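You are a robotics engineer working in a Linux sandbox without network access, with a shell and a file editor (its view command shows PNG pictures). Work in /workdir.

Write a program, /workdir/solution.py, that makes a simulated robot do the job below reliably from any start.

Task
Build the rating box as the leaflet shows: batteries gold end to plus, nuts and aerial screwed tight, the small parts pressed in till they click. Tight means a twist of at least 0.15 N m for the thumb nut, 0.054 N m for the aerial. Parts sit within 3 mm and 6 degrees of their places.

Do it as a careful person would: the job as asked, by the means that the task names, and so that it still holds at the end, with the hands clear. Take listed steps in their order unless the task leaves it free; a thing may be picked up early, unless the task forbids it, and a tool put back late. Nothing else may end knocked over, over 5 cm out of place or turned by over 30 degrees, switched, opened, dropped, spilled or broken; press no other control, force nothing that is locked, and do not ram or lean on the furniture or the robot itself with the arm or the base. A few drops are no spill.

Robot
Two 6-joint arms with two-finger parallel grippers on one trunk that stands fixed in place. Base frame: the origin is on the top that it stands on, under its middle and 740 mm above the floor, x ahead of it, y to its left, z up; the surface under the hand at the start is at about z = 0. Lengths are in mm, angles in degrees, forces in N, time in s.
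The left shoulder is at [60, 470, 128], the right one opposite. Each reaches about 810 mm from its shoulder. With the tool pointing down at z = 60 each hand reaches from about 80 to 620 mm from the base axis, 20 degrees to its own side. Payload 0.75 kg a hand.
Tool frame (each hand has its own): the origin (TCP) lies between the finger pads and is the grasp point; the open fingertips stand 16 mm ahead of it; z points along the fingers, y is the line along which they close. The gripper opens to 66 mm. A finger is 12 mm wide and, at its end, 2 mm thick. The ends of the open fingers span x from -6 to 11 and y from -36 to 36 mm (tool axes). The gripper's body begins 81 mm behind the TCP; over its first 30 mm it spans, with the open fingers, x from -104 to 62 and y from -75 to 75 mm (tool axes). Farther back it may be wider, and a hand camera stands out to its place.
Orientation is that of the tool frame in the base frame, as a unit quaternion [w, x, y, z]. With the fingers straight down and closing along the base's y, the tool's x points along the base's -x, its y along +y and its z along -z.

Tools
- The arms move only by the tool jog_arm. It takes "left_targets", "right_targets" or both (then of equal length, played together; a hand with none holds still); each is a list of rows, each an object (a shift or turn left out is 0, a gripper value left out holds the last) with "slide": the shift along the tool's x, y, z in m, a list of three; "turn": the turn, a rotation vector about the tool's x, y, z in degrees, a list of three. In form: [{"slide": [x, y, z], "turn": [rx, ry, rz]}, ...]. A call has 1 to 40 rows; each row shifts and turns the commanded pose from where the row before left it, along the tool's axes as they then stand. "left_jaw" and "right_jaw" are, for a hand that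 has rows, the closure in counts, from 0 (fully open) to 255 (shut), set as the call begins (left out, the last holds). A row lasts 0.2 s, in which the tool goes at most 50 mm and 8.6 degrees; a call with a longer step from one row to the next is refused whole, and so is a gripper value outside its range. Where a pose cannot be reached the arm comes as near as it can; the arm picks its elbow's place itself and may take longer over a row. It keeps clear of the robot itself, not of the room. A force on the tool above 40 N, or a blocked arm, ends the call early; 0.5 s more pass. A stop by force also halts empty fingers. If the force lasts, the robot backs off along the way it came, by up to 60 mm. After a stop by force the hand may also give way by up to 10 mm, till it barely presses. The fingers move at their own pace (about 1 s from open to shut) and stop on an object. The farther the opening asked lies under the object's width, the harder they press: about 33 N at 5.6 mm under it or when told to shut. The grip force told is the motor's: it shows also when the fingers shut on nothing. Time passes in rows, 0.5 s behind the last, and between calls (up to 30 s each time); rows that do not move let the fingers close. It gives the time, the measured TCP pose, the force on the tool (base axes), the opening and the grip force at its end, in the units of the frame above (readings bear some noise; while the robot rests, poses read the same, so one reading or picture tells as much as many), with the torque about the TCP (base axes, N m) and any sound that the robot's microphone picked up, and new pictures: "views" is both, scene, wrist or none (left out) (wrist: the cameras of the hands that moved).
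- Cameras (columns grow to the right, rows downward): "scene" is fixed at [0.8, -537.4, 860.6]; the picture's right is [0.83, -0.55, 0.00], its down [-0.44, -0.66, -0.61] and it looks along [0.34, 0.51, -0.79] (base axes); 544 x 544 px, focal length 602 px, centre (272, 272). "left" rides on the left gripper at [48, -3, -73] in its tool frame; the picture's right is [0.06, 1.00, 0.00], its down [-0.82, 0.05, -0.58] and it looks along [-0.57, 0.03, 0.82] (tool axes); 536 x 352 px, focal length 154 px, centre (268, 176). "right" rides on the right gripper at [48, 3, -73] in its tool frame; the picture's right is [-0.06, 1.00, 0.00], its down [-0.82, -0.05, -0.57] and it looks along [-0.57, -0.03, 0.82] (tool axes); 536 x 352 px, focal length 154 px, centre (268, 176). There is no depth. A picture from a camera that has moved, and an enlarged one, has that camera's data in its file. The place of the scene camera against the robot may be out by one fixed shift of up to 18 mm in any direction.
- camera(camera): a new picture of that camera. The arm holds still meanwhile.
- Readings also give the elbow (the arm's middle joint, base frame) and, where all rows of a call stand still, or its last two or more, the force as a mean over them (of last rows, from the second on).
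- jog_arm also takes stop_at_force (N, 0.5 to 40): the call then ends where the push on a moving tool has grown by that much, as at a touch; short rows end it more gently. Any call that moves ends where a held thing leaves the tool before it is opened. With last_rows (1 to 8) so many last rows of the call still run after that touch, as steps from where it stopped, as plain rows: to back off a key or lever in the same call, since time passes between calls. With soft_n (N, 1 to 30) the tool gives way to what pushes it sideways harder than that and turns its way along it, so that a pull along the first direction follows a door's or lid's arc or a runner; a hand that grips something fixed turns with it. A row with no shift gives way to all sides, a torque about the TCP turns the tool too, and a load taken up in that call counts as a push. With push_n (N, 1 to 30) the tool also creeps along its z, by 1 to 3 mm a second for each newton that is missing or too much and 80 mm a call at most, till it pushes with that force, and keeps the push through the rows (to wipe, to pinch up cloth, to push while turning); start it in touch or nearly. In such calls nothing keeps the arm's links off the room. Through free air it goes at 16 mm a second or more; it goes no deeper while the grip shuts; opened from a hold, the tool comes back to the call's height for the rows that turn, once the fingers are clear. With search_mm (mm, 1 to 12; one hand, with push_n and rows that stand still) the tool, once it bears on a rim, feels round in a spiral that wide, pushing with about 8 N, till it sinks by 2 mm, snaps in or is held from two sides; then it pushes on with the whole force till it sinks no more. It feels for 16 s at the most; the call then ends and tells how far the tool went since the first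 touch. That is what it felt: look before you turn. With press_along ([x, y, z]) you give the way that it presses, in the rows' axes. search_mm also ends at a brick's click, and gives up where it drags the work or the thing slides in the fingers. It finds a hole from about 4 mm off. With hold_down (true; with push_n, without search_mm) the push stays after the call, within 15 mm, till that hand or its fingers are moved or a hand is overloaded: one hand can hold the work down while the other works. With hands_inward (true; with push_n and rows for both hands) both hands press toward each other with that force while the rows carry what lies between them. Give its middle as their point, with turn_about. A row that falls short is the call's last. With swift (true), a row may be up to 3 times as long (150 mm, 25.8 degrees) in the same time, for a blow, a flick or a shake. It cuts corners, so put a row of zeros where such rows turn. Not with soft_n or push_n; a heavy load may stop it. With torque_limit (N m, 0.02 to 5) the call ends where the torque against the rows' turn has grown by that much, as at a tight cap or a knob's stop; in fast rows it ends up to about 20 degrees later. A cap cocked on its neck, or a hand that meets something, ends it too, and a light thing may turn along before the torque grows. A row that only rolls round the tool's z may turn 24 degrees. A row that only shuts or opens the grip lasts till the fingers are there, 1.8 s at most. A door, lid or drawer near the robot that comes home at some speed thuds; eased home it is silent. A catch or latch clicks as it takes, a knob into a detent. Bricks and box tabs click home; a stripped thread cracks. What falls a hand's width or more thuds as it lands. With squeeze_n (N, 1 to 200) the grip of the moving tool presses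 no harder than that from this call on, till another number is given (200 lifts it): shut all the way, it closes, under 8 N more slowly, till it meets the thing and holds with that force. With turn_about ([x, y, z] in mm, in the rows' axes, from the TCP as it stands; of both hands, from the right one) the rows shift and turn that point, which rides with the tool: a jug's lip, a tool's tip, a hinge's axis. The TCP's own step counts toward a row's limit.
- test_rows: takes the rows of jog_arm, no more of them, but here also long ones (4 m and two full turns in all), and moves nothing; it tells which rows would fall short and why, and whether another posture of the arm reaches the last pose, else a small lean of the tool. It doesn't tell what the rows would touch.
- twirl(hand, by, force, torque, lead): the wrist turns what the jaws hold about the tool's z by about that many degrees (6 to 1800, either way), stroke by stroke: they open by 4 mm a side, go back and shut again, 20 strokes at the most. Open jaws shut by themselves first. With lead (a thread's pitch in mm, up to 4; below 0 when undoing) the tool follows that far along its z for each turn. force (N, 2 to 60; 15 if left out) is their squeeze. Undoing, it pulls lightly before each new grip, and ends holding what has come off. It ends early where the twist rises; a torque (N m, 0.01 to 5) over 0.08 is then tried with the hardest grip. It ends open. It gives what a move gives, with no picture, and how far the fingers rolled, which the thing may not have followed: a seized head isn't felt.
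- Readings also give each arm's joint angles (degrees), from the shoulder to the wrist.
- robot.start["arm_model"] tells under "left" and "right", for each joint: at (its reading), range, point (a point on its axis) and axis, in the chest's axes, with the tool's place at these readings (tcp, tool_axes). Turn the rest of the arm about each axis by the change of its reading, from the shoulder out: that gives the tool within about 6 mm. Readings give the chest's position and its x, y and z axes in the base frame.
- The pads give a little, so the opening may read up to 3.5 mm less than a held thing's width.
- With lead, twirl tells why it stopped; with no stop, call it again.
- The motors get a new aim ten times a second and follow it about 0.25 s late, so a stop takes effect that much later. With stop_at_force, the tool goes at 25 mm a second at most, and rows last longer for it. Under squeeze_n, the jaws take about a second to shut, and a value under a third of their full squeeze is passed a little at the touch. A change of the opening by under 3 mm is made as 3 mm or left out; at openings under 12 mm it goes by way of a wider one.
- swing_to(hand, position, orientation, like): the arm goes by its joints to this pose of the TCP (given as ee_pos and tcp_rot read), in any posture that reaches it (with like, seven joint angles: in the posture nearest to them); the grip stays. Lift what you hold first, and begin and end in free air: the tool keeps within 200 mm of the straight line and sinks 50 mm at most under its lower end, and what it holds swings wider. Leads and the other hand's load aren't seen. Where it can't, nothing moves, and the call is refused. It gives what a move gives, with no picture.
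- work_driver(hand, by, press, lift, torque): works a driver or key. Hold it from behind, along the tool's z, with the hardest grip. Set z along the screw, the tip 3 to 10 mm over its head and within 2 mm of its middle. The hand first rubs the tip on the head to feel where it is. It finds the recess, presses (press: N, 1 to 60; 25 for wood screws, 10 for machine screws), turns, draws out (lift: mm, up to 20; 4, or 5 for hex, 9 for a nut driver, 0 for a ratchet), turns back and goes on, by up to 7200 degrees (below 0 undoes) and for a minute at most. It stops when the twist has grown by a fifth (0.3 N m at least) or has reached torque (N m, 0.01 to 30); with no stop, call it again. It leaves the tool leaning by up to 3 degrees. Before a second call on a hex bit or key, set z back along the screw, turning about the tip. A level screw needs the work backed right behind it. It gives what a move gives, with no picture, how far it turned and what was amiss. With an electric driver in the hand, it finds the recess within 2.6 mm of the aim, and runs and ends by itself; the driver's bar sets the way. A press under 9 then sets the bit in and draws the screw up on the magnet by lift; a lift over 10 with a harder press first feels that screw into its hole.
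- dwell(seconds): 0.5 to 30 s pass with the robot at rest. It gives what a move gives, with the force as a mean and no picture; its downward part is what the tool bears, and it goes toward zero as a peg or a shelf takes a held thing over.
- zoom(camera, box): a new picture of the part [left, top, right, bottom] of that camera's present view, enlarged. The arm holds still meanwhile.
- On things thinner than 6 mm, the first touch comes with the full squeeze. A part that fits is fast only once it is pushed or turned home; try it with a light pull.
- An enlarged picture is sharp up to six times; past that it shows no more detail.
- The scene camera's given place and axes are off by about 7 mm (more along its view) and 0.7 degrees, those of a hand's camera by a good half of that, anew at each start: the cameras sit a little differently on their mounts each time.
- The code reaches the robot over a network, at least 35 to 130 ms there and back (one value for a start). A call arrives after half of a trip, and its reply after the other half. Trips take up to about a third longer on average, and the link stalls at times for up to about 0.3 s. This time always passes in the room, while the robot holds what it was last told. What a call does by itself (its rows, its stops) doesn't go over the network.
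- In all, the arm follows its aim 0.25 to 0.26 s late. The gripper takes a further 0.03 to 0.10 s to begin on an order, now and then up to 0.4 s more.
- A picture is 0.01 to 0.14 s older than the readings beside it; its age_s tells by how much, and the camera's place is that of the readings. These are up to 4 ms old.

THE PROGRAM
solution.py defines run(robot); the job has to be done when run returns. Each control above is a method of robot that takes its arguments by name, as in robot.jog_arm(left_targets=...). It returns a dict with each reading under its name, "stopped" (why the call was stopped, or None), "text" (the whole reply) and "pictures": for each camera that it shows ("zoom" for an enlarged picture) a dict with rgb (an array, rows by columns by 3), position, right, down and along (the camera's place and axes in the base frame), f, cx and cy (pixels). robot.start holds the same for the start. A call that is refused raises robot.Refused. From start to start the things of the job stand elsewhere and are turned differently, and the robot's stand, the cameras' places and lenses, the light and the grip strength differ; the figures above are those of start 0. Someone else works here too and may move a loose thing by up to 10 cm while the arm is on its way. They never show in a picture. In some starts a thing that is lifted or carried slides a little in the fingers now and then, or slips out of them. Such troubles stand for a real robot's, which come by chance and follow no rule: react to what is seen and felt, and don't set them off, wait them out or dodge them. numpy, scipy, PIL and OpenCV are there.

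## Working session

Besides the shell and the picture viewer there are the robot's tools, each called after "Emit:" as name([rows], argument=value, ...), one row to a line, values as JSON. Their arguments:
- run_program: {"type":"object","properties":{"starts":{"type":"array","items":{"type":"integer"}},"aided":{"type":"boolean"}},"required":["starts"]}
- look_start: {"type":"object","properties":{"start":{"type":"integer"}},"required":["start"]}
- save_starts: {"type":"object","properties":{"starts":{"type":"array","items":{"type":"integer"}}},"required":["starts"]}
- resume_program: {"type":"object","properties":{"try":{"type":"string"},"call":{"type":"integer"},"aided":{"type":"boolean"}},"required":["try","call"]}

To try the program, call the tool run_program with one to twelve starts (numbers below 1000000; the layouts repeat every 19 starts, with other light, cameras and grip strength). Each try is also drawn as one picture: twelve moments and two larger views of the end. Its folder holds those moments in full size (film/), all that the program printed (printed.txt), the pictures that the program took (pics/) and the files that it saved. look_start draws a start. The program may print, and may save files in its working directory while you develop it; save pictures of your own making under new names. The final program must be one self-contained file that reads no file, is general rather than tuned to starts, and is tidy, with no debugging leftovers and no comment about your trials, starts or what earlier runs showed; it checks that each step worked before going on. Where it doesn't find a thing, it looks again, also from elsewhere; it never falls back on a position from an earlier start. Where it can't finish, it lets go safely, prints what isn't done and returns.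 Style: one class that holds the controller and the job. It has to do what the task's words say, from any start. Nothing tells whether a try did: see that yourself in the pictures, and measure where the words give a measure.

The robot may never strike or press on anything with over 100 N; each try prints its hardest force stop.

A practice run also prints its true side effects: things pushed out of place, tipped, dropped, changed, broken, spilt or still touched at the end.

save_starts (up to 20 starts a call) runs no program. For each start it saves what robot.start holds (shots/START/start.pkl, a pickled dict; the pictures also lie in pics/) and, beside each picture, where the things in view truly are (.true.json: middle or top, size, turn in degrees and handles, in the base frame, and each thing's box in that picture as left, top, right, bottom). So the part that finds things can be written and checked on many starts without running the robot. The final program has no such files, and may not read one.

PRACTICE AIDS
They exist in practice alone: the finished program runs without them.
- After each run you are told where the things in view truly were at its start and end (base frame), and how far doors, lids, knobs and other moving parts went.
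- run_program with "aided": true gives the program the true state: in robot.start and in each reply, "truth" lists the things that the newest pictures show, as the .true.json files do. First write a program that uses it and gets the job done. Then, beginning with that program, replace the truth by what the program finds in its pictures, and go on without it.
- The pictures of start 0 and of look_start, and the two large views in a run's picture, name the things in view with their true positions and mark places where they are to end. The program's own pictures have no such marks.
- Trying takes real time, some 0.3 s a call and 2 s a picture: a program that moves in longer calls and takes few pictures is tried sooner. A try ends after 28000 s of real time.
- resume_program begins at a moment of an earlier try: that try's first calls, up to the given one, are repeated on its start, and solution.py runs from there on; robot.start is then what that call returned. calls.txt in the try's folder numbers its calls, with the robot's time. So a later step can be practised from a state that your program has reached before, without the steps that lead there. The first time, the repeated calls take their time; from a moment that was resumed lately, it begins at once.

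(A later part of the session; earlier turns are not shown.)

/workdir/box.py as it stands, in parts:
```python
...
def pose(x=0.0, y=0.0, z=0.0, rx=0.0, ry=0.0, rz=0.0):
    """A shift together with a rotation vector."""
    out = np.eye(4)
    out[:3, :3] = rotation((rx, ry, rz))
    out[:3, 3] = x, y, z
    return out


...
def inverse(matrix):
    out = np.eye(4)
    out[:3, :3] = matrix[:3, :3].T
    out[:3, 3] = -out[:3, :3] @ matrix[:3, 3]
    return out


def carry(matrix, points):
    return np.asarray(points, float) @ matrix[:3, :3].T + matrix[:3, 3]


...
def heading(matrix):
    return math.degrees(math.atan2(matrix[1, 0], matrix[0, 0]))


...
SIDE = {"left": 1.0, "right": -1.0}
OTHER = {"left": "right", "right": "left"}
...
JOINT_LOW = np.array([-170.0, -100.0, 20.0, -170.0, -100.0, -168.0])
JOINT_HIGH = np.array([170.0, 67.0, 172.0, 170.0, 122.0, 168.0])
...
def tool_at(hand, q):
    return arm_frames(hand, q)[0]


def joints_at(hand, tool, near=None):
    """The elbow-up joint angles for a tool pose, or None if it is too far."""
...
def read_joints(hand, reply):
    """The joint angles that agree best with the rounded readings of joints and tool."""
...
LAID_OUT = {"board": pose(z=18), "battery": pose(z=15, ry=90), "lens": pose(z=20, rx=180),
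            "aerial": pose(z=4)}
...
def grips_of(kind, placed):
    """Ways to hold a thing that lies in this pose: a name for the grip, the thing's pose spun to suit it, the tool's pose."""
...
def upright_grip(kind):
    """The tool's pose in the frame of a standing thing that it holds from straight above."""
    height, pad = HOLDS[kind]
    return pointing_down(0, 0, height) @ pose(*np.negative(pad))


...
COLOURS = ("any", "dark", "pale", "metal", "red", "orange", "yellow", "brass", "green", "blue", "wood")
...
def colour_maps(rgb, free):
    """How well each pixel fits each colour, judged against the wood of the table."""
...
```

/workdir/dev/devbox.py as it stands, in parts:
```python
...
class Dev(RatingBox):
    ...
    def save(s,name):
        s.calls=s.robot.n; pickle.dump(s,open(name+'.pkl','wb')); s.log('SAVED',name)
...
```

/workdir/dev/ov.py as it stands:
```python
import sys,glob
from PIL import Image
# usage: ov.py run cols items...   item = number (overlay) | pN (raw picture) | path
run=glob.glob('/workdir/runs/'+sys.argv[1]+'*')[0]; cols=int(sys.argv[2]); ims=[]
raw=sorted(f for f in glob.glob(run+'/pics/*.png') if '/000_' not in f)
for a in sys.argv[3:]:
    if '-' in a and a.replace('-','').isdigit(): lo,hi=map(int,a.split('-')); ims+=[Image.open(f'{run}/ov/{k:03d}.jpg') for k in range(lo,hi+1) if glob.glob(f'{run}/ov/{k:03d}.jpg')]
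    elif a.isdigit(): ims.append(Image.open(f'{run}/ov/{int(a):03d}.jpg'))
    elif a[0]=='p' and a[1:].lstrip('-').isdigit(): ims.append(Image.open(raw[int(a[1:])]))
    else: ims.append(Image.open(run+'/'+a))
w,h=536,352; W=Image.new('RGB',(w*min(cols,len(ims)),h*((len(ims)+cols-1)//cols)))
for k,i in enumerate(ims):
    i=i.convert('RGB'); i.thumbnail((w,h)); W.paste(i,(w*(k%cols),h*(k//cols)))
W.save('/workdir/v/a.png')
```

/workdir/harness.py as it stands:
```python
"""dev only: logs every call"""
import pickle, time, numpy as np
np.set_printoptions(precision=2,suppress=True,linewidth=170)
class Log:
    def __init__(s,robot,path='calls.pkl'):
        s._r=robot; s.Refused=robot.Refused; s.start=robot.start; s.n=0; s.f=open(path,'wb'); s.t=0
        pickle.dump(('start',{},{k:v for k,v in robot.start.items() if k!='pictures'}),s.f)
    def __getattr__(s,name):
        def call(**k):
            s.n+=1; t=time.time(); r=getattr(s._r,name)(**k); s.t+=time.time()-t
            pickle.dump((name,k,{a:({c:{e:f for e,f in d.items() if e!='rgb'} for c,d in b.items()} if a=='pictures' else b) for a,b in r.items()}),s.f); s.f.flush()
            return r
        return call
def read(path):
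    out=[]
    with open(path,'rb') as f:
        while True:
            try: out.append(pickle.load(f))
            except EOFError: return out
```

View /workdir/v/a.png

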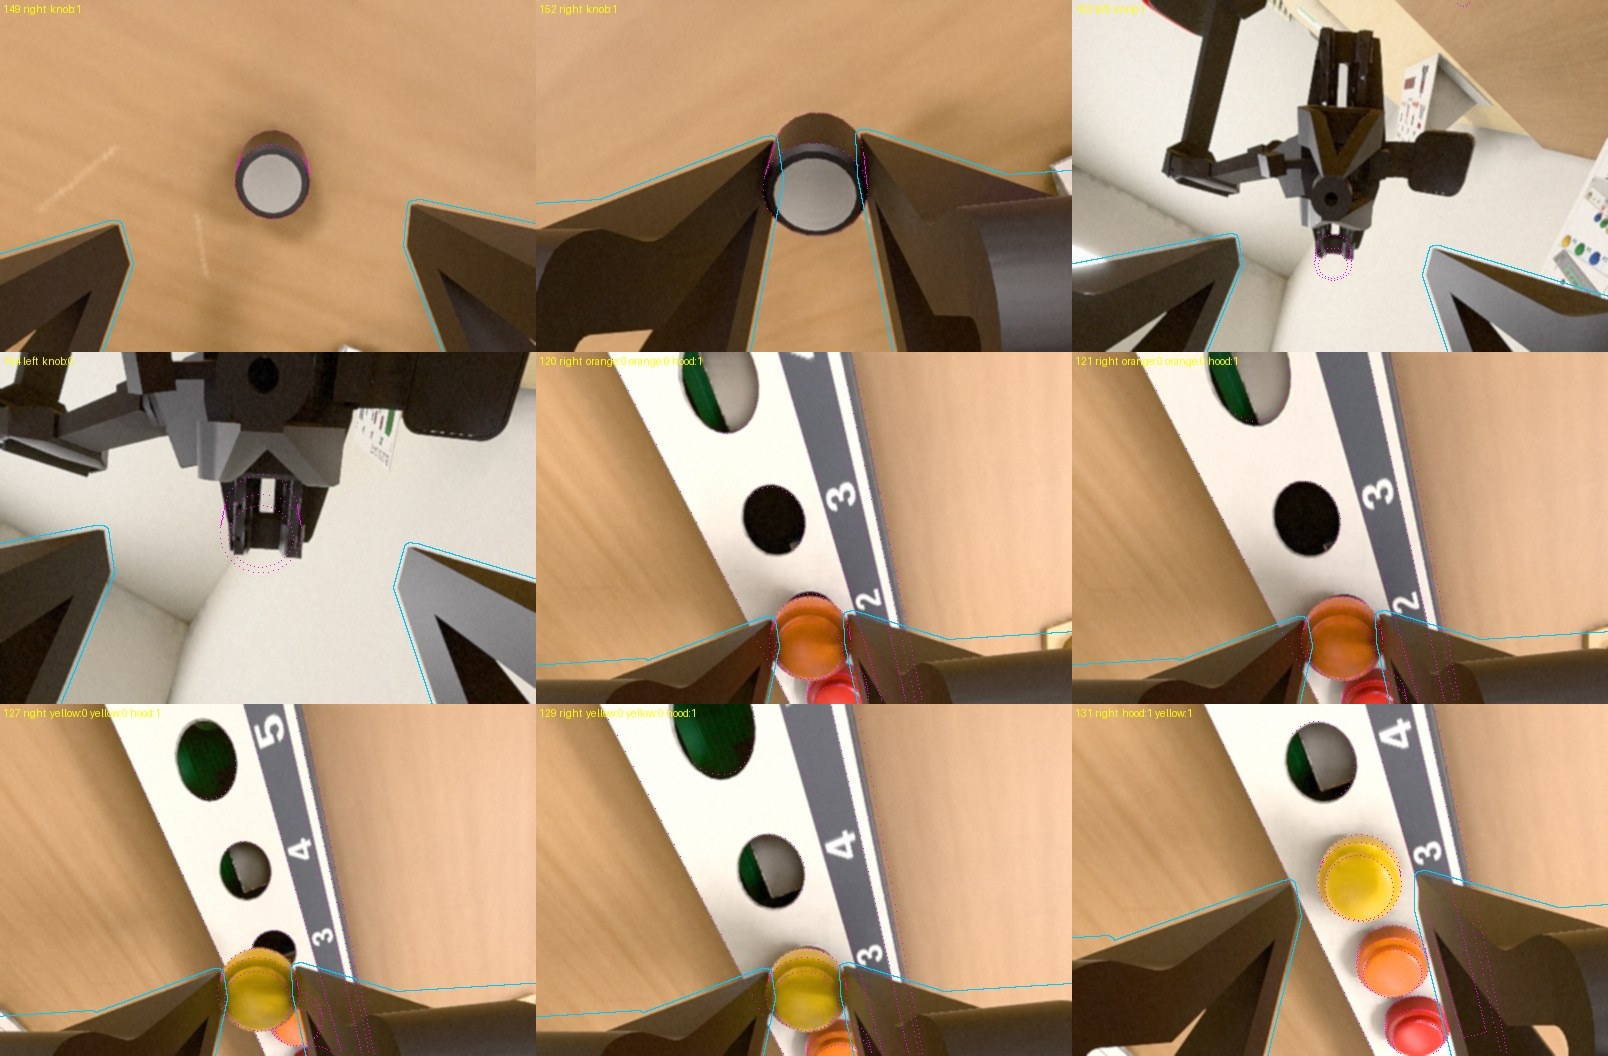

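```bash
cd /workdir && sed -n '1,215p' src/c_vision.py; python - <<'EOF'
import sys; sys.path[:0]=['/workdir']
from harness import *
from box import *
C=read('runs/042_start0/calls.pkl')
for i in range(527,608):
    r=C[i][2]
    if 'left_ee_pos' in r: T=tool_at('left',read_joints('left',r)); op=r['left_opening']
    for t in r.get('truth',[]):
        if 'lens' in t['name']: print(i,carry(inverse(T),t['centre']).round(1),op,t['tilt'], t.get('size'))
EOF
```

```text
# ---------------------------------------------------------------- pictures

COLOURS = ("any", "dark", "pale", "metal", "red", "orange", "yellow", "brass", "green", "blue", "wood")
TABLE_X, TABLE_Y = (-70.0, 760.0), (-570.0, 570.0)  # where things are looked for


def ramp(values, none, full):
    return np.clip((values - none) / (full - none), 0, 1)


def colour_maps(rgb, free):
    """How well each pixel fits each colour, judged against the wood of the table."""
    hue, saturation, value = cv2.split(cv2.cvtColor(rgb / 255, cv2.COLOR_RGB2HSV))
    woody = free & (np.abs(hue - 33) < 13) & (saturation > 0.4) & (value > 0.18)
    wood_hue, wood_value = 33.0, 0.55
    if woody.mean() > 0.03:
        wood_hue, wood_value = np.median(hue[woody]), np.median(value[woody])
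    tint, light = wrap(hue - wood_hue), value / wood_value

    def band(low, high, soft):
        return ramp(tint, low - soft, low) * ramp(tint, high + soft, high)

    lit = ramp(light, 0.12, 0.25)
    grey = ramp(saturation, 0.45, 0.3)
    vivid = ramp(saturation, 0.62, 0.75) * lit
    maps = {
        "any": np.full_like(hue, 0.8),
        "dark": np.maximum(ramp(light, 0.5, 0.33), grey * ramp(light, 0.85, 0.6)),
        "pale": grey * ramp(light, 0.45, 0.7),
        "metal": np.maximum(grey * ramp(light, 0.3, 0.5), 0.4),
        "red": band(-45, -22, 6) * ramp(saturation, 0.4, 0.6) * lit,
        "orange": band(-16, -7, 4) * vivid * ramp(light, 0.5, 0.8),
        "yellow": band(8, 22, 4) * vivid * ramp(light, 0.7, 1.1),
        "brass": band(7, 22, 4) * vivid,
        "green": band(70, 140, 20) * ramp(saturation, 0.25, 0.45) * lit,
        "blue": ramp(np.abs(wrap(hue - 228)), 45, 25) * ramp(saturation, 0.3, 0.5),
        "wood": band(-5, 9, 4) * ramp(saturation, 0.22, 0.35) * ramp(light, 0.3, 0.45),
    }
    return np.array([maps[name] for name in COLOURS], np.float32)


def project(picture, points):
    """Columns and rows of points in the base frame; far outside for those behind the camera."""
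    local = carry(inverse(picture.camera), points)
    depth = np.where(local[..., 2:] > 5, local[..., 2:], 1e-3)
    return local[..., :2] / depth * picture.focus + picture.centre


def rays_through(picture, pixels):
    """Directions in the base frame, one mm of depth long."""
    return np.column_stack([(pixels - picture.centre) / picture.focus, np.ones(len(pixels))]) @ picture.camera[:3, :3].T


def pixel_at(image, pixels):
    """Row and column of the nearest pixels, and whether they lie in the picture."""
    height, width = image.shape[-2:]
    columns, rows = np.moveaxis(np.rint(np.clip(pixels, -9, 9999)).astype(int), -1, 0)
    inside = (columns > 1) & (columns < width - 2) & (rows > 1) & (rows < height - 2)
    return rows * inside, columns * inside, inside


def in_view(picture, points):
    rows, columns, inside = pixel_at(picture.free, project(picture, points))
    return inside & picture.free[rows, columns]


def blot(mask, picture, points, margin):
    """Clears the mask where the hull of these points shows."""
    hull = cv2.convexHull(np.clip(project(picture, points), -3e4, 3e4).astype(np.int32))
    layer = cv2.fillConvexPoly(np.zeros(mask.shape, np.uint8), hull, 1)
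    mask &= cv2.polylines(layer, [hull], True, 1, max(1, int(2 * margin))) == 0


def displaced(placed, change):
    """A pose shifted, and turned about its own origin, along the axes of its parent."""
    out = placed.copy()
    out[:3, 3] += change[:3]
    out[:3, :3] = rotation(change[3:]) @ placed[:3, :3]
    return out


def pattern_of(shape, hit, solid, points):
    """Sample points with the colours to expect there, from a grid of rays cast at a shape.

    A fringe of rays that missed is kept too, with the colour index -1.
    """
    fringe = cv2.dilate(hit.astype(np.uint8), np.ones((5, 5))).astype(bool) & ~hit
    colours = np.where(hit, np.array([COLOURS.index(part.colour) for part in shape])[solid], -1)
    keep = (hit | fringe) & (colours != 0)
    points, colours = points[keep], colours[keep]
    chosen = np.concatenate([np.flatnonzero(colours == colour)[::1 + (colours == colour).sum() // 110]
                             for colour in np.unique(colours)])
    counts = np.bincount(colours + 1)[colours[chosen] + 1]
    weights = counts ** 0.35 / np.bincount(colours[chosen] + 1)[colours[chosen] + 1]
    return SimpleNamespace(points=points[chosen], colours=colours[chosen], weights=weights / weights.sum())


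def pattern_from_above(shape, rest):
    """The pattern of a shape that lies in this pose, as seen from straight above."""
    box = carry(rest, corners(*bounds(shape)))
    step = max(np.sqrt(np.ptp(box[:, 0]) * np.ptp(box[:, 1])) / 60, 1.6)
    low, high = box.min(0) - 3 * step, box.max(0) + 3 * step
    xs, ys = np.mgrid[low[0]:high[0]:step, low[1]:high[1]:step]
    origins = np.column_stack([xs.ravel(), ys.ravel(), np.full(xs.size, 500.0)])
    depth, solid = first_hit(shape, carry(inverse(rest), origins), np.tile(-rest[2, :3], (xs.size, 1)))
    hit = np.isfinite(depth).reshape(xs.shape)
    heights = np.where(hit, 500 - depth.reshape(xs.shape), 0).astype(np.float32)
    heights = np.where(hit, heights, cv2.dilate(heights, np.ones((5, 5))))
    return pattern_of(shape, hit, solid.reshape(xs.shape), np.dstack([xs, ys, heights]))


def pattern_in(picture, shape, placed):
    """The pattern of a shape as this picture would show it, or None if it is out of view."""
    box = project(picture, carry(placed, corners(*bounds(shape))))
    size = np.array(picture.free.shape[::-1])
    low, high = np.maximum(box.min(0), -0.1 * size), np.minimum(box.max(0), 1.1 * size)
    if (high - low < 3).any():
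        return None
    step = max(math.sqrt(np.prod(high - low)) / (24 if len(shape) < 4 else 70), 1.0)
    columns, rows = np.mgrid[low[0] - 3 * step:high[0] + 3 * step:step, low[1] - 3 * step:high[1] + 3 * step:step]
    rays = rays_through(picture, np.column_stack([columns.ravel(), rows.ravel()]))
    eye = picture.camera[:3, 3]
    depth, solid = first_hit(shape, carry(inverse(placed), eye), rays @ placed[:3, :3])
    hit = np.isfinite(depth).reshape(rows.shape)
    if hit.sum() < 12:
        return None
    depth = np.where(hit, depth.reshape(rows.shape), 0).astype(np.float32)
    depth = np.where(hit, depth, cv2.dilate(depth, np.ones((5, 5))))
    return pattern_of(shape, hit, solid.reshape(rows.shape), eye + rays.reshape(*rows.shape, 3) * depth[..., None])


def likeness(picture, pattern, points, surround):
    """How well the picture shows the pattern at each of these sets of points, from 0 to 1."""
    rows, columns, inside = pixel_at(picture.free, project(picture, points))
    fits = np.where(pattern.colours < 0, surround[rows, columns], picture.colours[pattern.colours, rows, columns])
    return np.where(inside & picture.free[rows, columns], fits, 0.5) @ pattern.weights


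def root_of(spread):
    values, vectors = np.linalg.eigh(spread)
    return vectors * np.sqrt(np.maximum(values, 0))


def likeness_after(picture, pattern, origin, changes, surround):
    turns = Rotation.from_rotvec(changes[:, 3:], degrees=True).as_matrix()
    return likeness(picture, pattern, (pattern.points - origin) @ turns.transpose(0, 2, 1) + origin + changes[:, None, :3], surround)


def best_change(picture, pattern, origin, spread, surround, chance):
    """The likeliest displacement of a pattern within a covariance, by narrowing down random draws."""
    scale = root_of(spread)
    middle, width = np.zeros(6), 1.2 * np.eye(6)
    for count in (500, 250, 200, 150, 100):
        draws = np.clip(np.vstack([middle, middle + chance.standard_normal((count, 6)) @ width.T]), -3.2, 3.2)
        scores = likeness_after(picture, pattern, origin, draws @ scale.T, surround)
        best = np.argsort(0.002 * (draws ** 2).sum(1) - scores)[:16]
        middle = draws[best[0]]
        width = np.linalg.cholesky(0.9 * np.cov(draws[best].T) + 0.06 * width @ width.T)
    return scale @ middle, scores[best[0]]


def edge_offsets(picture, points, directions, reach):
    """For points on edges: the image normals, and how far along them and how clear the edge is."""
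    pixels = project(picture, points)
    tangents = project(picture, points + 0.01 * directions) - pixels
    tangents /= np.linalg.norm(tangents, axis=1, keepdims=True) + 1e-12
    normals = tangents[:, ::-1] * (1, -1)
    steps = np.arange(-math.ceil(reach) - 1, math.ceil(reach) + 1.1, 0.5)
    profile = 0
    for aside in (-1.3, 0.0, 1.3):
        at = (pixels[:, None] + steps[:, None] * normals[:, None] + aside * tangents[:, None]).astype(np.float32)
        profile = profile + cv2.remap(picture.rgb, at[..., 0], at[..., 1], cv2.INTER_LINEAR, None, cv2.BORDER_REPLICATE) / 3
    slope = np.linalg.norm(profile[:, 2:] - profile[:, :-2], axis=2)
    strength = (slope / np.sqrt(profile[:, 1:-1].mean(2) + 12))[:, 1:-1]
    peaks = (slope[:, 1:-1] >= slope[:, :-2]) & (slope[:, 1:-1] > slope[:, 2:])
    merit = peaks * np.sqrt(ramp(strength, 0.25, 2.5)) * np.exp(-0.5 * (steps[2:-2] / (0.8 * reach)) ** 2)
    each, best = np.arange(len(points)), merit.argmax(1)
    before, top, after = (slope[each, best + shift] for shift in range(3))
    offsets = steps[best + 2] + np.clip(0.25 * (before - after) / np.minimum(before - 2 * top + after, -1e-6), -0.3, 0.3)
    return normals, offsets, ramp(strength[each, best], 0.3, 0.9) * peaks[each, best]


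def fit_edges(picture, edges, origin, spread, change, reaches):
    """Refines a displacement about an origin, searching ever nearer round the edges (as outline gives them).

    The result holds the displacement, what the edges tell about it in information form,
    and the share that fits, in which short edges count for more than their length.
    """
    for reach in reaches:
        moved = displaced(pose(*origin), change)
        points = carry(moved, edges[:, :3] - origin)
        normals, offsets, clearness = edge_offsets(picture, points, edges[:, 3:6] @ moved[:3, :3].T, reach)
        clearness *= in_view(picture, points)
        local = carry(inverse(picture.camera), points)
        pull = np.column_stack([normals, -(normals * local[:, :2]).sum(1) / local[:, 2]])
        pull = (pull * picture.focus / local[:, 2:]) @ picture.camera[:3, :3].T
        effects = np.hstack([pull, np.radians(np.cross(points - moved[:3, 3], pull))])
        wanted = offsets + effects @ change
        noise = max(0.6, reach / 3.5)
        for _ in range(3):
            weights = clearness / (noise ** 2 + (wanted - effects @ change) ** 2)
            certainty, evidence = effects.T @ (weights[:, None] * effects), effects.T @ (weights * wanted)
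            change = spread @ np.linalg.solve(np.eye(6) + certainty @ spread, evidence)
    numbers = edges[:, 6].astype(int)
    fits = np.minimum(2 * clearness, 1) * ramp(np.abs(wanted - effects @ change), 1.8, 0.6)
    share = np.average(fits, weights=(np.bincount(numbers)[numbers] + 10) ** -0.5)
    return SimpleNamespace(change=change, certainty=certainty, evidence=evidence, share=share, extent=np.ptp(points, axis=0).max())


def placed_edges(placed, edges):
    return np.column_stack([carry(placed, edges[:, :3]), edges[:, 3:6] @ placed[:3, :3].T, edges[:, 6]])


527 [-5.4 -6.5 11.6] 14.4 180 [16.0, 16.0, 20.0]
528 [-4.3 -6.6 12. ] 14.4 180 [16.0, 16.0, 20.0]
529 [-4.3 -6.6 12. ] 14.4 180 [16.0, 16.0, 20.0]
530 [ 5.5 -7.  11.7] 14.4 179 [16.0, 16.0, 20.0]
531 [ 8.7 -1.8 12.6] 14.4 93 [16.0, 16.0, 20.0]
532 [ 8.5 -2.1 12.9] 14.4 93 [16.0, 16.0, 20.0]
533 [ 8.5 -2.2 13.2] 14.4 93 [16.0, 16.0, 20.0]
534 [ 8.5 -2.2 13.2] 14.4 93 [16.0, 16.0, 20.0]
535 [ 8.4 -1.4 13.5] 14.4 93 [16.0, 16.0, 20.0]
536 [ 8.4 -1.4 13.5] 14.4 93 [16.0, 16.0, 20.0]
537 [ 9.1 -1.7 12.7] 14.4 93 [16.0, 16.0, 20.0]
538 [ 9.1 -1.7 12.7] 14.4 93 [16.0, 16.0, 20.0]
539 [ 8.8 -1.8 12.8] 14.4 93 [16.0, 16.0, 20.0]
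540 [ 9.2 -1.6 12.8] 14.4 94 [16.0, 16.0, 20.0]
541 [ 9.2 -1.6 12.8] 14.4 94 [16.0, 16.0, 20.0]
542 [ 6.1 -6.9  9.8] 14.4 180 [16.0, 16.0, 20.0]
543 [ 9.3 -1.5 10.4] 14.4 93 [16.0, 16.0, 20.0]
544 [ 9.6 -1.6 10.6] 14.4 93 [16.0, 16.0, 20.0]
545 [ 8.8 -2.  10.9] 14.4 93 [16.0, 16.0, 20.0]
546 [ 8.8 -2.  10.9] 14.4 93 [16.0, 16.0, 20.0]
547 [ 8.9 -2.3 11.4] 14.4 93 [16.0, 16.0, 20.0]
548 [ 8.9 -2.3 11.4] 14.4 93 [16.0, 16.0, 20.0]
549 [ 9.5 -2.2 10.5] 14.4 94 [16.0, 16.0, 20.0]
550 [ 9.5 -2.2 10.5] 14.4 94 [16.0, 16.0, 20.0]
551 [ 9.4 -2.1 10.3] 14.4 94 [16.0, 16.0, 20.0]
552 [ 8.7 -1.4 10.3] 14.4 94 [16.0, 16.0, 20.0]
553 [ 8.7 -1.4 10.3] 14.4 94 [16.0, 16.0, 20.0]
554 [ 6.6 -7.2  7.8] 14.4 179 [16.0, 16.0, 20.0]
555 [ 9.2 -1.9  8.7] 14.4 93 [16.0, 16.0, 20.0]
556 [ 9.6 -1.6  9.2] 14.4 94 [16.0, 16.0, 20.0]
557 [10.  -1.8  8.3] 14.4 94 [16.0, 16.0, 20.0]
558 [10.  -1.8  8.3] 14.4 94 [16.0, 16.0, 20.0]
559 [ 9.5 -2.1  8.5] 14.4 94 [16.0, 16.0, 20.0]
560 [10.4 -1.8  8.6] 14.4 94 [16.0, 16.0, 20.0]
561 [10.4 -1.8  8.6] 14.4 94 [16.0, 16.0, 20.0]
562 [10.1 -2.1  8.8] 14.4 94 [16.0, 16.0, 20.0]
563 [10.1 -2.1  8.8] 14.4 94 [16.0, 16.0, 20.0]
564 [ 9.9 -2.2  8.8] 14.4 94 [16.0, 16.0, 20.0]
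565 [ 9.2 -1.4  8.8] 14.4 94 [16.0, 16.0, 20.0]
566 [ 9.1 -1.6  8.7] 14.4 94 [16.0, 16.0, 20.0]
567 [ 9.  -2.1  8.8] 14.4 95 [16.0, 16.0, 20.0]
568 [ 9.  -2.2  8.9] 14.4 95 [16.0, 16.0, 20.0]
569 [ 9.  -2.2  8.9] 14.4 95 [16.0, 16.0, 20.0]
570 [ 9.1 -2.4  9. ] 14.4 95 [16.0, 16.0, 20.0]
571 [ 9.1 -2.4  9. ] 14.4 95 [16.0, 16.0, 20.0]
572 [ 6.5 -6.9  4.5] 14.1 179 [16.0, 16.0, 20.0]
573 [ 9.7 -2.5  5.4] 14.1 95 [16.0, 16.0, 20.0]
574 [ 9.9 -1.9  5.5] 14.1 95 [16.0, 16.0, 20.0]
575 [ 9.9 -2.2  5.8] 14.1 95 [16.0, 16.0, 20.0]
576 [ 9.9 -2.2  5.8] 14.1 95 [16.0, 16.0, 20.0]
577 [ 9.6 -2.5  5.9] 14.1 95 [16.0, 16.0, 20.0]
578 [ 9.5 -1.5  6.1] 14.1 95 [16.0, 16.0, 20.0]
579 [ 9.5 -1.5  6.1] 14.1 95 [16.0, 16.0, 20.0]
580 [ 6.7 -6.8  4. ] 14.1 178 [16.0, 16.0, 20.0]
581 [ 9.7 -1.8  6.2] 14.1 95 [16.0, 16.0, 20.0]
582 [10.1 -1.7  5.1] 14.1 95 [16.0, 16.0, 20.0]
583 [10.1 -1.9  5.6] 14.1 95 [16.0, 16.0, 20.0]
584 [10.1 -1.9  5.6] 14.1 95 [16.0, 16.0, 20.0]
585 [10.6 -2.   5.7] 14.1 95 [16.0, 16.0, 20.0]
586 [10.6 -2.   5.7] 14.1 95 [16.0, 16.0, 20.0]
587 [10.3 -2.2  5.8] 14.1 95 [16.0, 16.0, 20.0]
588 [ 9.8 -2.4  5.9] 14.1 95 [16.0, 16.0, 20.0]
589 [ 9.8 -2.4  5.9] 14.1 95 [16.0, 16.0, 20.0]
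590 [ 7.3 -6.5  4.6] 14.1 179 [16.0, 16.0, 20.0]
591 [10.  -1.9  5.5] 14.1 95 [16.0, 16.0, 20.0]
592 [11.  -1.8  5.9] 14.1 95 [16.0, 16.0, 20.0]
593 [11.1 -2.1  6.4] 14.1 95 [16.0, 16.0, 20.0]
594 [11.1 -2.1  6.4] 14.1 95 [16.0, 16.0, 20.0]
595 [10.6 -2.5  5.5] 14.1 95 [16.0, 16.0, 20.0]
596 [10.6 -2.5  5.5] 14.1 95 [16.0, 16.0, 20.0]
597 [10.1 -1.7  5.5] 14.1 95 [16.0, 16.0, 20.0]
598 [10.6 -1.4  5.3] 14.1 95 [16.0, 16.0, 20.0]
599 [10.6 -1.4  5.3] 14.1 95 [16.0, 16.0, 20.0]
600 [ 8.3 -6.5  4.5] 14.1 178 [16.0, 16.0, 20.0]
601 [10.7 -1.4  5.4] 14.1 95 [16.0, 16.0, 20.0]
602 [11.1 -1.6  5.6] 14.1 95 [16.0, 16.0, 20.0]
603 [11.2 -1.7  5.8] 14.1 95 [16.0, 16.0, 20.0]
604 [11.2 -1.7  5.8] 14.1 95 [16.0, 16.0, 20.0]
605 [11.2 -2.   6.2] 14.1 95 [16.0, 16.0, 20.0]
606 [11.2 -2.   6.2] 14.1 95 [16.0, 16.0, 20.0]
607 [11.  -2.1  5.1] 14.1 95 [16.0, 16.0, 20.0]
```

```bash
cd /workdir && sed -n '215,292p' src/c_vision.py; cat dev/replay.py; ls runs/042_start1/tr | head -3; python - <<'EOF'
import sys; sys.path[:0]=['/workdir']
from box import *
import glob
from PIL import Image
raw=sorted(f for f in glob.glob('runs/042_start1/pics/*.png') if '/000_' not in f)
print(len(raw),raw[:3],raw[118:122])
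EOF
```

```text
def table_guesses(picture, kind, rest, allowed, surround):
    """The poses on the table at which the picture is most like this thing, lying as in rest."""
    pattern = pattern_from_above(SHAPES[kind], rest)
    own = pattern.points[pattern.colours >= 0]
    width, length = np.sort(np.ptp(own[:, :2], axis=0))
    step = np.clip(width / 5, 3.0, 16.0)
    spins = kind in ROUND and abs(rest[2, 2]) > 0.99
    yaw_step = 360.0 if spins else math.degrees(2 * step / length)
    middle = own.mean(0)
    cells = np.mgrid[TABLE_X[0]:TABLE_X[1]:step, TABLE_Y[0]:TABLE_Y[1]:step, 0:1].reshape(3, -1).T
    rows, columns, inside = pixel_at(allowed, project(picture, cells + (0, 0, middle[2])))
    coloured = cv2.dilate(picture.colours[COLOURS.index(OWN_COLOUR[kind])] * allowed, np.ones((7, 7)))
    cells = cells[inside & allowed[rows, columns] & (coloured[rows, columns] > 0.5)]
    if not len(cells):
        return []
    yaws = np.arange(0, 360, yaw_step)
    turned = [(pattern.points - middle * (1, 1, 0)) @ rotation((0, 0, yaw)).T for yaw in yaws]
    scores = np.array([likeness(picture, pattern, cells[:, None] + points, surround) for points in turned])
    guesses = []
    while len(guesses) < 4 and scores.max() > 0.55:
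        yaw, cell = np.unravel_index(scores.argmax(), scores.shape)
        guesses.append(pose(*cells[cell], rz=yaws[yaw]) @ pose(*-middle[:2]) @ rest)
        near = np.linalg.norm(cells - cells[cell], axis=1) < max(0.8 * width, 0.3 * length)
        scores[np.ix_(np.abs(wrap(yaws - yaws[yaw])) < 50, near)] = 0
    return [(guess, (0.6 * step, 0.6 * step, 0, 0, 0, 0 if spins else 0.6 * yaw_step)) for guess in guesses]


# ---------------------------------------------------------------- the room as a map of heights

GRID_ORIGIN, GRID_STEP, GRID_SIZE = np.array([-200.0, -760.0]), 2.0, (560, 760)
GAPS = (0, 2, 4, 8, 14, 24)  # the sideways clearances that are told apart


def cells_of(points):
    """The indices of the map's cells under these points."""
    cells = np.rint((points[..., :2] - GRID_ORIGIN) / GRID_STEP).astype(int)
    return tuple(np.moveaxis(np.clip(cells, 0, np.array(GRID_SIZE) - 1), -1, 0))


def grid_points():
    xs, ys = np.indices(GRID_SIZE) * GRID_STEP + GRID_ORIGIN[:, None, None]
    return np.dstack([xs, ys, np.zeros(GRID_SIZE)])


def widened(layer, radius):
    return cv2.dilate(layer, cv2.getStructuringElement(cv2.MORPH_ELLIPSE, (2 * round(radius / GRID_STEP) + 1,) * 2))


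def height_map(bodies):
    """The height of the topmost of these (shape, pose) over each cell."""
    heights = np.zeros(GRID_SIZE, np.float32)
    points = grid_points() + (0, 0, 1000)
    for shape, placed in bodies:
        window = tuple(slice(index.min(), index.max() + 1) for index in cells_of(carry(placed, corners(*bounds(shape)))))
        origins = carry(inverse(placed), points[window].reshape(-1, 3))
        depth = first_hit(shape, origins, np.tile(-placed[2, :3], (len(origins), 1)))[0]
        heights[window] = np.maximum(heights[window], 1000 - depth.reshape(heights[window].shape))
    return heights


def clearance(room, clouds, margins):
    """The widest of GAPS that each cloud of points keeps from the room; -1 where it runs into it."""
    cells = cells_of(clouds)
    levels = sum(((clouds[..., 2] - margins) > layer[cells]).all(-1).astype(int) for layer in room)
    return np.array((-1,) + GAPS)[levels]


def leaflet_foot(covered):
    """The pose of the leaflet's lower edge, from a map with 1 for paper and -1 for bare table; None if there is none."""
    probes = np.mgrid[-28:100:8, -244:245:12].reshape(2, -1).T
    inside = (probes[:, 0] > 0) & (np.abs(probes[:, 1]) < 210)
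    weights = np.where(inside, 1 / inside.sum(), -1 / (~inside).sum())
    places = np.mgrid[250:680:6, -400:401:10].reshape(2, -1).T
    yaws = np.arange(-24, 25, 3)
    scores = np.array([covered[cells_of(places[:, None] + probes @ rotation((0, 0, yaw))[:2, :2].T)] @ weights for yaw in yaws])
    yaw, place = np.unravel_index(scores.argmax(), scores.shape)
    return pose(*places[place], rz=yaws[yaw]) if scores.max() > 0.9 else None
import sys; sys.path[:0]=['/workdir/dev']
from devbox import *
import harness, glob, json
class Replay:
    """plays a recorded whole run back; stops where the record ends"""
    class Refused(Exception): pass
    def __init__(s,run,skip=0):
        run=glob.glob('/workdir/runs/'+run+'*')[0]; s.L=harness.read(run+'/calls.pkl'); s.n=0; s.k=0
        s.pics=[p for p in sorted(glob.glob(run+'/pics/*.png')) if '/000_' not in p]
        s.start=dict(s.L[0][2]); s.start['pictures']={}
        for c in ('left','right'):
            f=f'{run}/pics/000_{c}'
            if os.path.exists(f+'.png'):
                d=json.load(open(f+'.json')); d['rgb']=np.array(Image.open(f+'.png').convert('RGB')); s.start['pictures'][c]=d
        while s.n<skip: s.next()
    def next(s):
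        s.n+=1; name,k,r=s.L[s.n]
        for c,d in r.get('pictures',{}).items(): d['rgb']=np.array(Image.open(s.pics[s.k]).convert('RGB')); s.k+=1
        return r
    def __getattr__(s,name):
        def call(**k):
            if s.n+1>=len(s.L) or s.L[s.n+1][0]!=name: raise SystemError(f'replay parts at {s.n}: {name}')
            return s.next()
        return call
def moves(run):
    L=harness.read(glob.glob('/workdir/runs/'+run+'*')[0]+'/calls.pkl'); seen={}
    for n,(name,k,r) in enumerate(L):
        for t in r.get('truth',[]):
            if t['name'] in('battery','thumb nut'): continue
            o=seen.get(t['name'])
            if o and t['centre'][2]<30 and o[1]['centre'][2]<30 and (norm(np.subtract(t['centre'],o[1]['centre']))>5 or abs(t['tilt']-o[1]['tilt'])>8): print(t['name'],'calls',o[0],n,o[1]['centre'],o[1]['yaw'],o[1]['tilt'],'->',t['centre'],t['yaw'],t['tilt'])
            seen[t['name']]=n,t
029_battery.pkl
030_battery.pkl
031_battery.pkl
179 ['runs/042_start1/pics/003_zoom.png', 'runs/042_start1/pics/006_zoom.png', 'runs/042_start1/pics/009_zoom.png'] ['runs/042_start1/pics/521_zoom.png', 'runs/042_start1/pics/526_zoom.png', 'runs/042_start1/pics/528_zoom.png', 'runs/042_start1/pics/533_zoom.png']
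```

```bash
cd /workdir && cat > dev/cm.py <<'EOF'
"""colour maps of raw pictures: cm.py RUN colour,colour pics..."""
import sys; sys.path[:0]=['/workdir']
from box import *
import glob
from PIL import Image
raw=sorted((f for f in glob.glob(glob.glob('runs/'+sys.argv[1]+'*')[0]+'/pics/*.png') if '/000_' not in f),key=lambda f:int(f.split('/')[-1].split('_')[0]))
rows=[]
for n in sys.argv[3:]:
    rgb=cv2.GaussianBlur(np.array(Image.open(raw[int(n)-1]).convert('RGB')).astype(np.float32),(0,0),.8)
    M=colour_maps(rgb,np.ones(rgb.shape[:2],bool))
    h,s,v=cv2.split(cv2.cvtColor(rgb/255,cv2.COLOR_RGB2HSV)); woody=(np.abs(h-33)<13)&(s>.4)&(v>.18)
    print(n,'woody',woody.mean().round(2),np.median(h[woody]),np.median(s[woody]),np.median(v[woody]))
    rows.append(np.hstack([rgb]+[np.dstack([255*M[COLOURS.index(c)]]*3) for c in sys.argv[2].split(',')]))
im=Image.fromarray(np.vstack(rows).clip(0,255).astype(np.uint8)); im.thumbnail((1500,1200)); im.save('v/a.png')
EOF
python dev/cm.py 042_start1 dark,pale,orange,yellow 149 120 127
```

```text
149 woody 0.52 29.490467 0.57249767 0.7545366
120 woody 0.55 28.550884 0.5223563 0.73984194
127 woody 0.86 28.426394 0.55764616 0.67881876
```

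View /workdir/v/a.png

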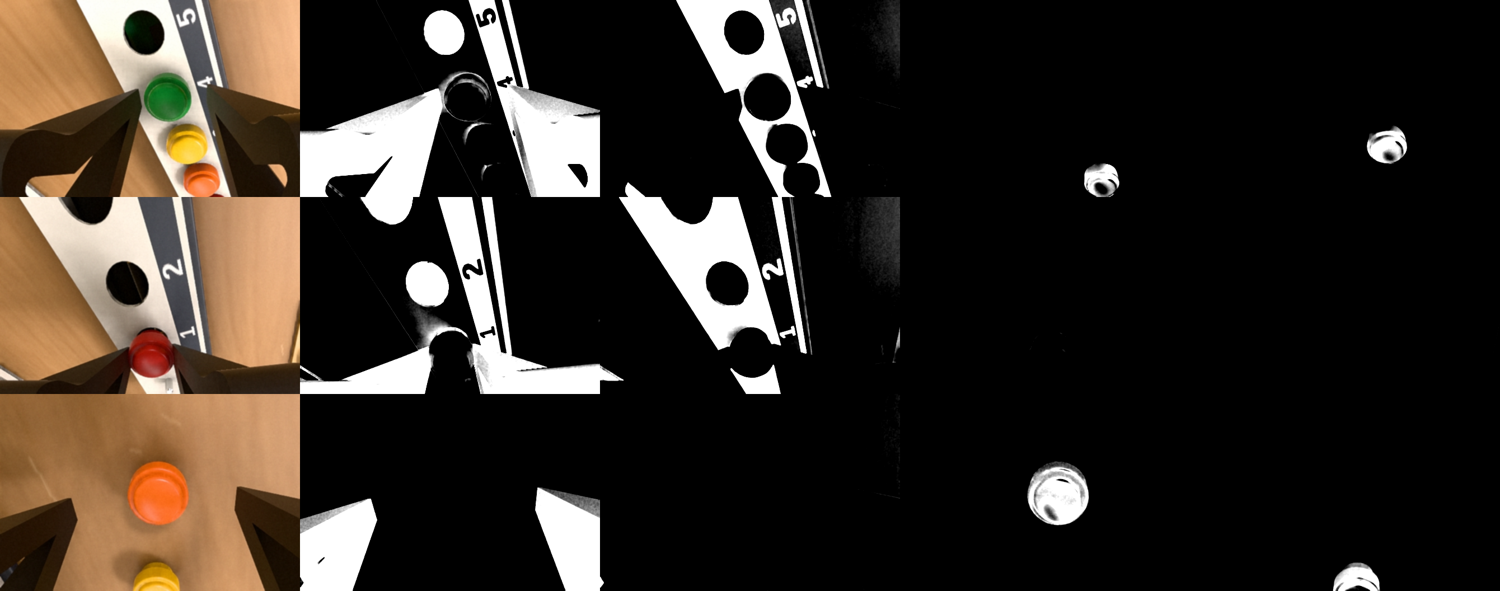

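```bash
cd /workdir && sed -i "s/if '\/000_' not in f)/if '\/000_' not in f and 'scene' not in f)/" dev/cm.py && sed -i "s/if '\/000_' not in f)/if '\/000_' not in f and 'scene' not in f)/" dev/ov.py && python dev/cm.py 042_start1 dark,pale,orange,yellow 149 120 127 && python - <<'EOF'
import sys; sys.path[:0]=['/workdir']
from box import *
import glob
from PIL import Image
for run,n,pts in (('042_start1',120,[(274,290),(274,255),(260,300)]),('042_start1',127,[(260,290),(260,258),(245,300)]),('042_start1',149,[(272,185),(272,140)])):
    raw=sorted((f for f in glob.glob('runs/'+run+'/pics/*zoom.png')),key=lambda f:int(f.split('/')[-1].split('_')[0]))
    rgb=cv2.GaussianBlur(np.array(Image.open(raw[n-1]).convert('RGB')).astype(np.float32),(0,0),2); H=cv2.cvtColor(rgb/255,cv2.COLOR_RGB2HSV)
    print([H[y,x].round(2) for x,y in pts])
EOF
```

```text
149 woody 0.88 28.903683 0.5484938 0.7551674
120 woody 0.65 27.937931 0.546718 0.7641977
127 woody 0.71 28.953495 0.54587525 0.76247156
[array([22.48,  0.95,  0.66], dtype=float32), array([21.75,  0.93,  0.73], dtype=float32), array([19.78,  0.84,  0.68], dtype=float32)]
[array([43.24,  0.97,  0.64], dtype=float32), array([41.89,  0.99,  0.56], dtype=float32), array([42.32,  0.88,  0.68], dtype=float32)]
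[array([29.57,  0.14,  0.63], dtype=float32), array([29.86,  0.69,  0.28], dtype=float32)]
```

View /workdir/v/a.png

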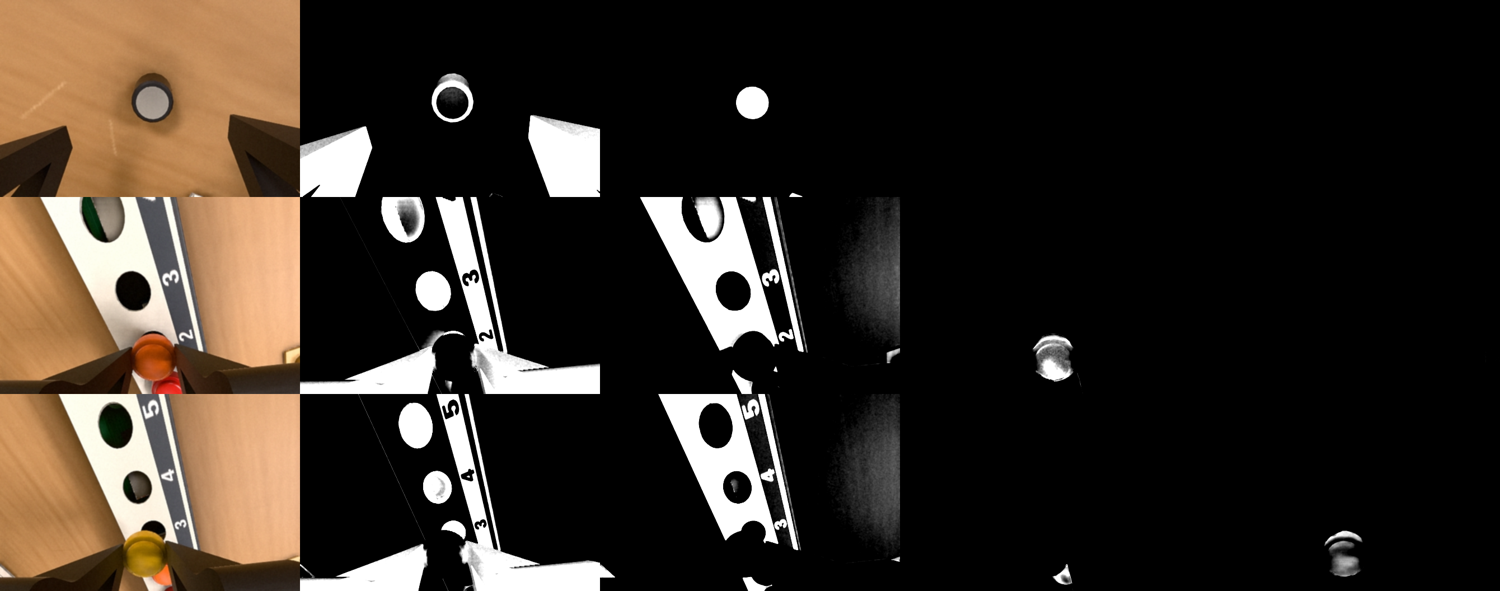

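```bash
cd /workdir && python dev/ov.py 042_start0 3 127 131 135 && python - <<'EOF'
import sys; sys.path[:0]=['/workdir']
from box import *
for giver in SIDE:
  for gp in (0,):
    held=inverse(pose(rx=180)@pose()) 
    g1=[inverse(sp)@t for n,sp,t in grips_of('lens',LAID_OUT['lens']) if n[0]==gp][0]
    grip=pose(rz=heading(g1)+90)@upright_grip('lens')
    for sgn in (0,180):
      out=[]
      for roll in range(0,360,15):
        placed=pose(270,0,230,rx=90*SIDE[giver])@pose(rz=roll)
        P=[joints_at(h,placed@g) for h,g in ((giver,g1),(OTHER[giver],pose(rz=sgn)@grip))]
        sl=(np.minimum(P-JOINT_LOW*(1,1,1,1,0,1),JOINT_HIGH-P)*(1,1,1,.5,1,.5)).min()
        if sl>5: out.append((roll,round(sl),'gx_up %.1f'%(placed@g1)[2,0],'tx_up %.1f'%(placed@pose(rz=sgn)@grip)[2,0]))
      print(giver,sgn,out, P)
EOF
```

```text
left 0 [(0, 14, 'gx_up -0.0', 'tx_up -1.0'), (15, 6, 'gx_up 0.3', 'tx_up -1.0'), (75, 12, 'gx_up 1.0', 'tx_up -0.3'), (90, 20, 'gx_up 1.0', 'tx_up -0.0'), (105, 21, 'gx_up 1.0', 'tx_up 0.3'), (120, 21, 'gx_up 0.9', 'tx_up 0.5'), (135, 21, 'gx_up 0.7', 'tx_up 0.7'), (150, 21, 'gx_up 0.5', 'tx_up 0.9'), (165, 21, 'gx_up 0.3', 'tx_up 1.0'), (180, 21, 'gx_up 0.0', 'tx_up 1.0'), (195, 21, 'gx_up -0.3', 'tx_up 1.0'), (210, 21, 'gx_up -0.5', 'tx_up 0.9'), (225, 21, 'gx_up -0.7', 'tx_up 0.7'), (240, 21, 'gx_up -0.9', 'tx_up 0.5'), (255, 21, 'gx_up -1.0', 'tx_up 0.3'), (270, 13, 'gx_up -1.0', 'tx_up 0.0'), (285, 6, 'gx_up -1.0', 'tx_up -0.3'), (345, 13, 'gx_up -0.3', 'tx_up -1.0')] [array([ 52.28354759,   8.38056576, 119.7752918 , 128.62027917,
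        51.53568078, 142.90555809]), array([  49.03851269,    5.45594823,  123.36854227,  125.83637235,
         53.96246914, -125.83276007])]
left 180 [(0, 20, 'gx_up -0.0', 'tx_up 1.0'), (15, 21, 'gx_up 0.3', 'tx_up 1.0'), (30, 21, 'gx_up 0.5', 'tx_up 0.9'), (45, 21, 'gx_up 0.7', 'tx_up 0.7'), (60, 21, 'gx_up 0.9', 'tx_up 0.5'), (75, 21, 'gx_up 1.0', 'tx_up 0.3'), (90, 21, 'gx_up 1.0', 'tx_up 0.0'), (105, 21, 'gx_up 1.0', 'tx_up -0.3'), (120, 21, 'gx_up 0.9', 'tx_up -0.5'), (135, 21, 'gx_up 0.7', 'tx_up -0.7'), (150, 21, 'gx_up 0.5', 'tx_up -0.9'), (165, 21, 'gx_up 0.3', 'tx_up -1.0'), (180, 14, 'gx_up 0.0', 'tx_up -1.0'), (195, 6, 'gx_up -0.3', 'tx_up -1.0'), (255, 12, 'gx_up -1.0', 'tx_up -0.3'), (270, 13, 'gx_up -1.0', 'tx_up -0.0'), (285, 6, 'gx_up -1.0', 'tx_up 0.3'), (345, 13, 'gx_up -0.3', 'tx_up 1.0')] [array([ 52.28354759,   8.38056576, 119.7752918 , 128.62027917,
        51.53568078, 142.90555809]), array([ 49.24814763,   6.04297526, 123.98828816, 126.73868775,
        54.54618709,  52.85065231])]
right 0 [(0, 20, 'gx_up 0.0', 'tx_up 1.0'), (15, 13, 'gx_up -0.3', 'tx_up 1.0'), (75, 6, 'gx_up -1.0', 'tx_up 0.3'), (90, 13, 'gx_up -1.0', 'tx_up 0.0'), (105, 12, 'gx_up -1.0', 'tx_up -0.3'), (165, 6, 'gx_up -0.3', 'tx_up -1.0'), (180, 14, 'gx_up -0.0', 'tx_up -1.0'), (195, 21, 'gx_up 0.3', 'tx_up -1.0'), (210, 21, 'gx_up 0.5', 'tx_up -0.9'), (225, 21, 'gx_up 0.7', 'tx_up -0.7'), (240, 21, 'gx_up 0.9', 'tx_up -0.5'), (255, 21, 'gx_up 1.0', 'tx_up -0.3'), (270, 21, 'gx_up 1.0', 'tx_up -0.0'), (285, 21, 'gx_up 1.0', 'tx_up 0.3'), (300, 21, 'gx_up 0.9', 'tx_up 0.5'), (315, 21, 'gx_up 0.7', 'tx_up 0.7'), (330, 21, 'gx_up 0.5', 'tx_up 0.9'), (345, 21, 'gx_up 0.3', 'tx_up 1.0')] [array([ 52.28354759,   8.57081492, 119.87965185, 128.80230322,
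        51.71992881, 112.61233462]), array([ 49.03851269,   6.20094063, 123.7676326 , 126.50007301,
        54.63768469,  23.02991493])]
right 180 [(0, 14, 'gx_up 0.0', 'tx_up -1.0'), (15, 13, 'gx_up -0.3', 'tx_up -1.0'), (75, 6, 'gx_up -1.0', 'tx_up -0.3'), (90, 13, 'gx_up -1.0', 'tx_up -0.0'), (105, 21, 'gx_up -1.0', 'tx_up 0.3'), (120, 21, 'gx_up -0.9', 'tx_up 0.5'), (135, 21, 'gx_up -0.7', 'tx_up 0.7'), (150, 21, 'gx_up -0.5', 'tx_up 0.9'), (165, 21, 'gx_up -0.3', 'tx_up 1.0'), (180, 21, 'gx_up -0.0', 'tx_up 1.0'), (195, 21, 'gx_up 0.3', 'tx_up 1.0'), (210, 21, 'gx_up 0.5', 'tx_up 0.9'), (225, 21, 'gx_up 0.7', 'tx_up 0.7'), (240, 21, 'gx_up 0.9', 'tx_up 0.5'), (255, 21, 'gx_up 1.0', 'tx_up 0.3'), (270, 20, 'gx_up 1.0', 'tx_up 0.0'), (285, 12, 'gx_up 1.0', 'tx_up -0.3'), (345, 6, 'gx_up 0.3', 'tx_up -1.0')] [array([ 52.28354759,   8.57081492, 119.87965185, 128.80230322,
        51.71992881, 112.61233462]), array([  49.24814763,    5.29582655,  123.58856314,  126.07308614,
         53.86548951, -156.01136874])]
```

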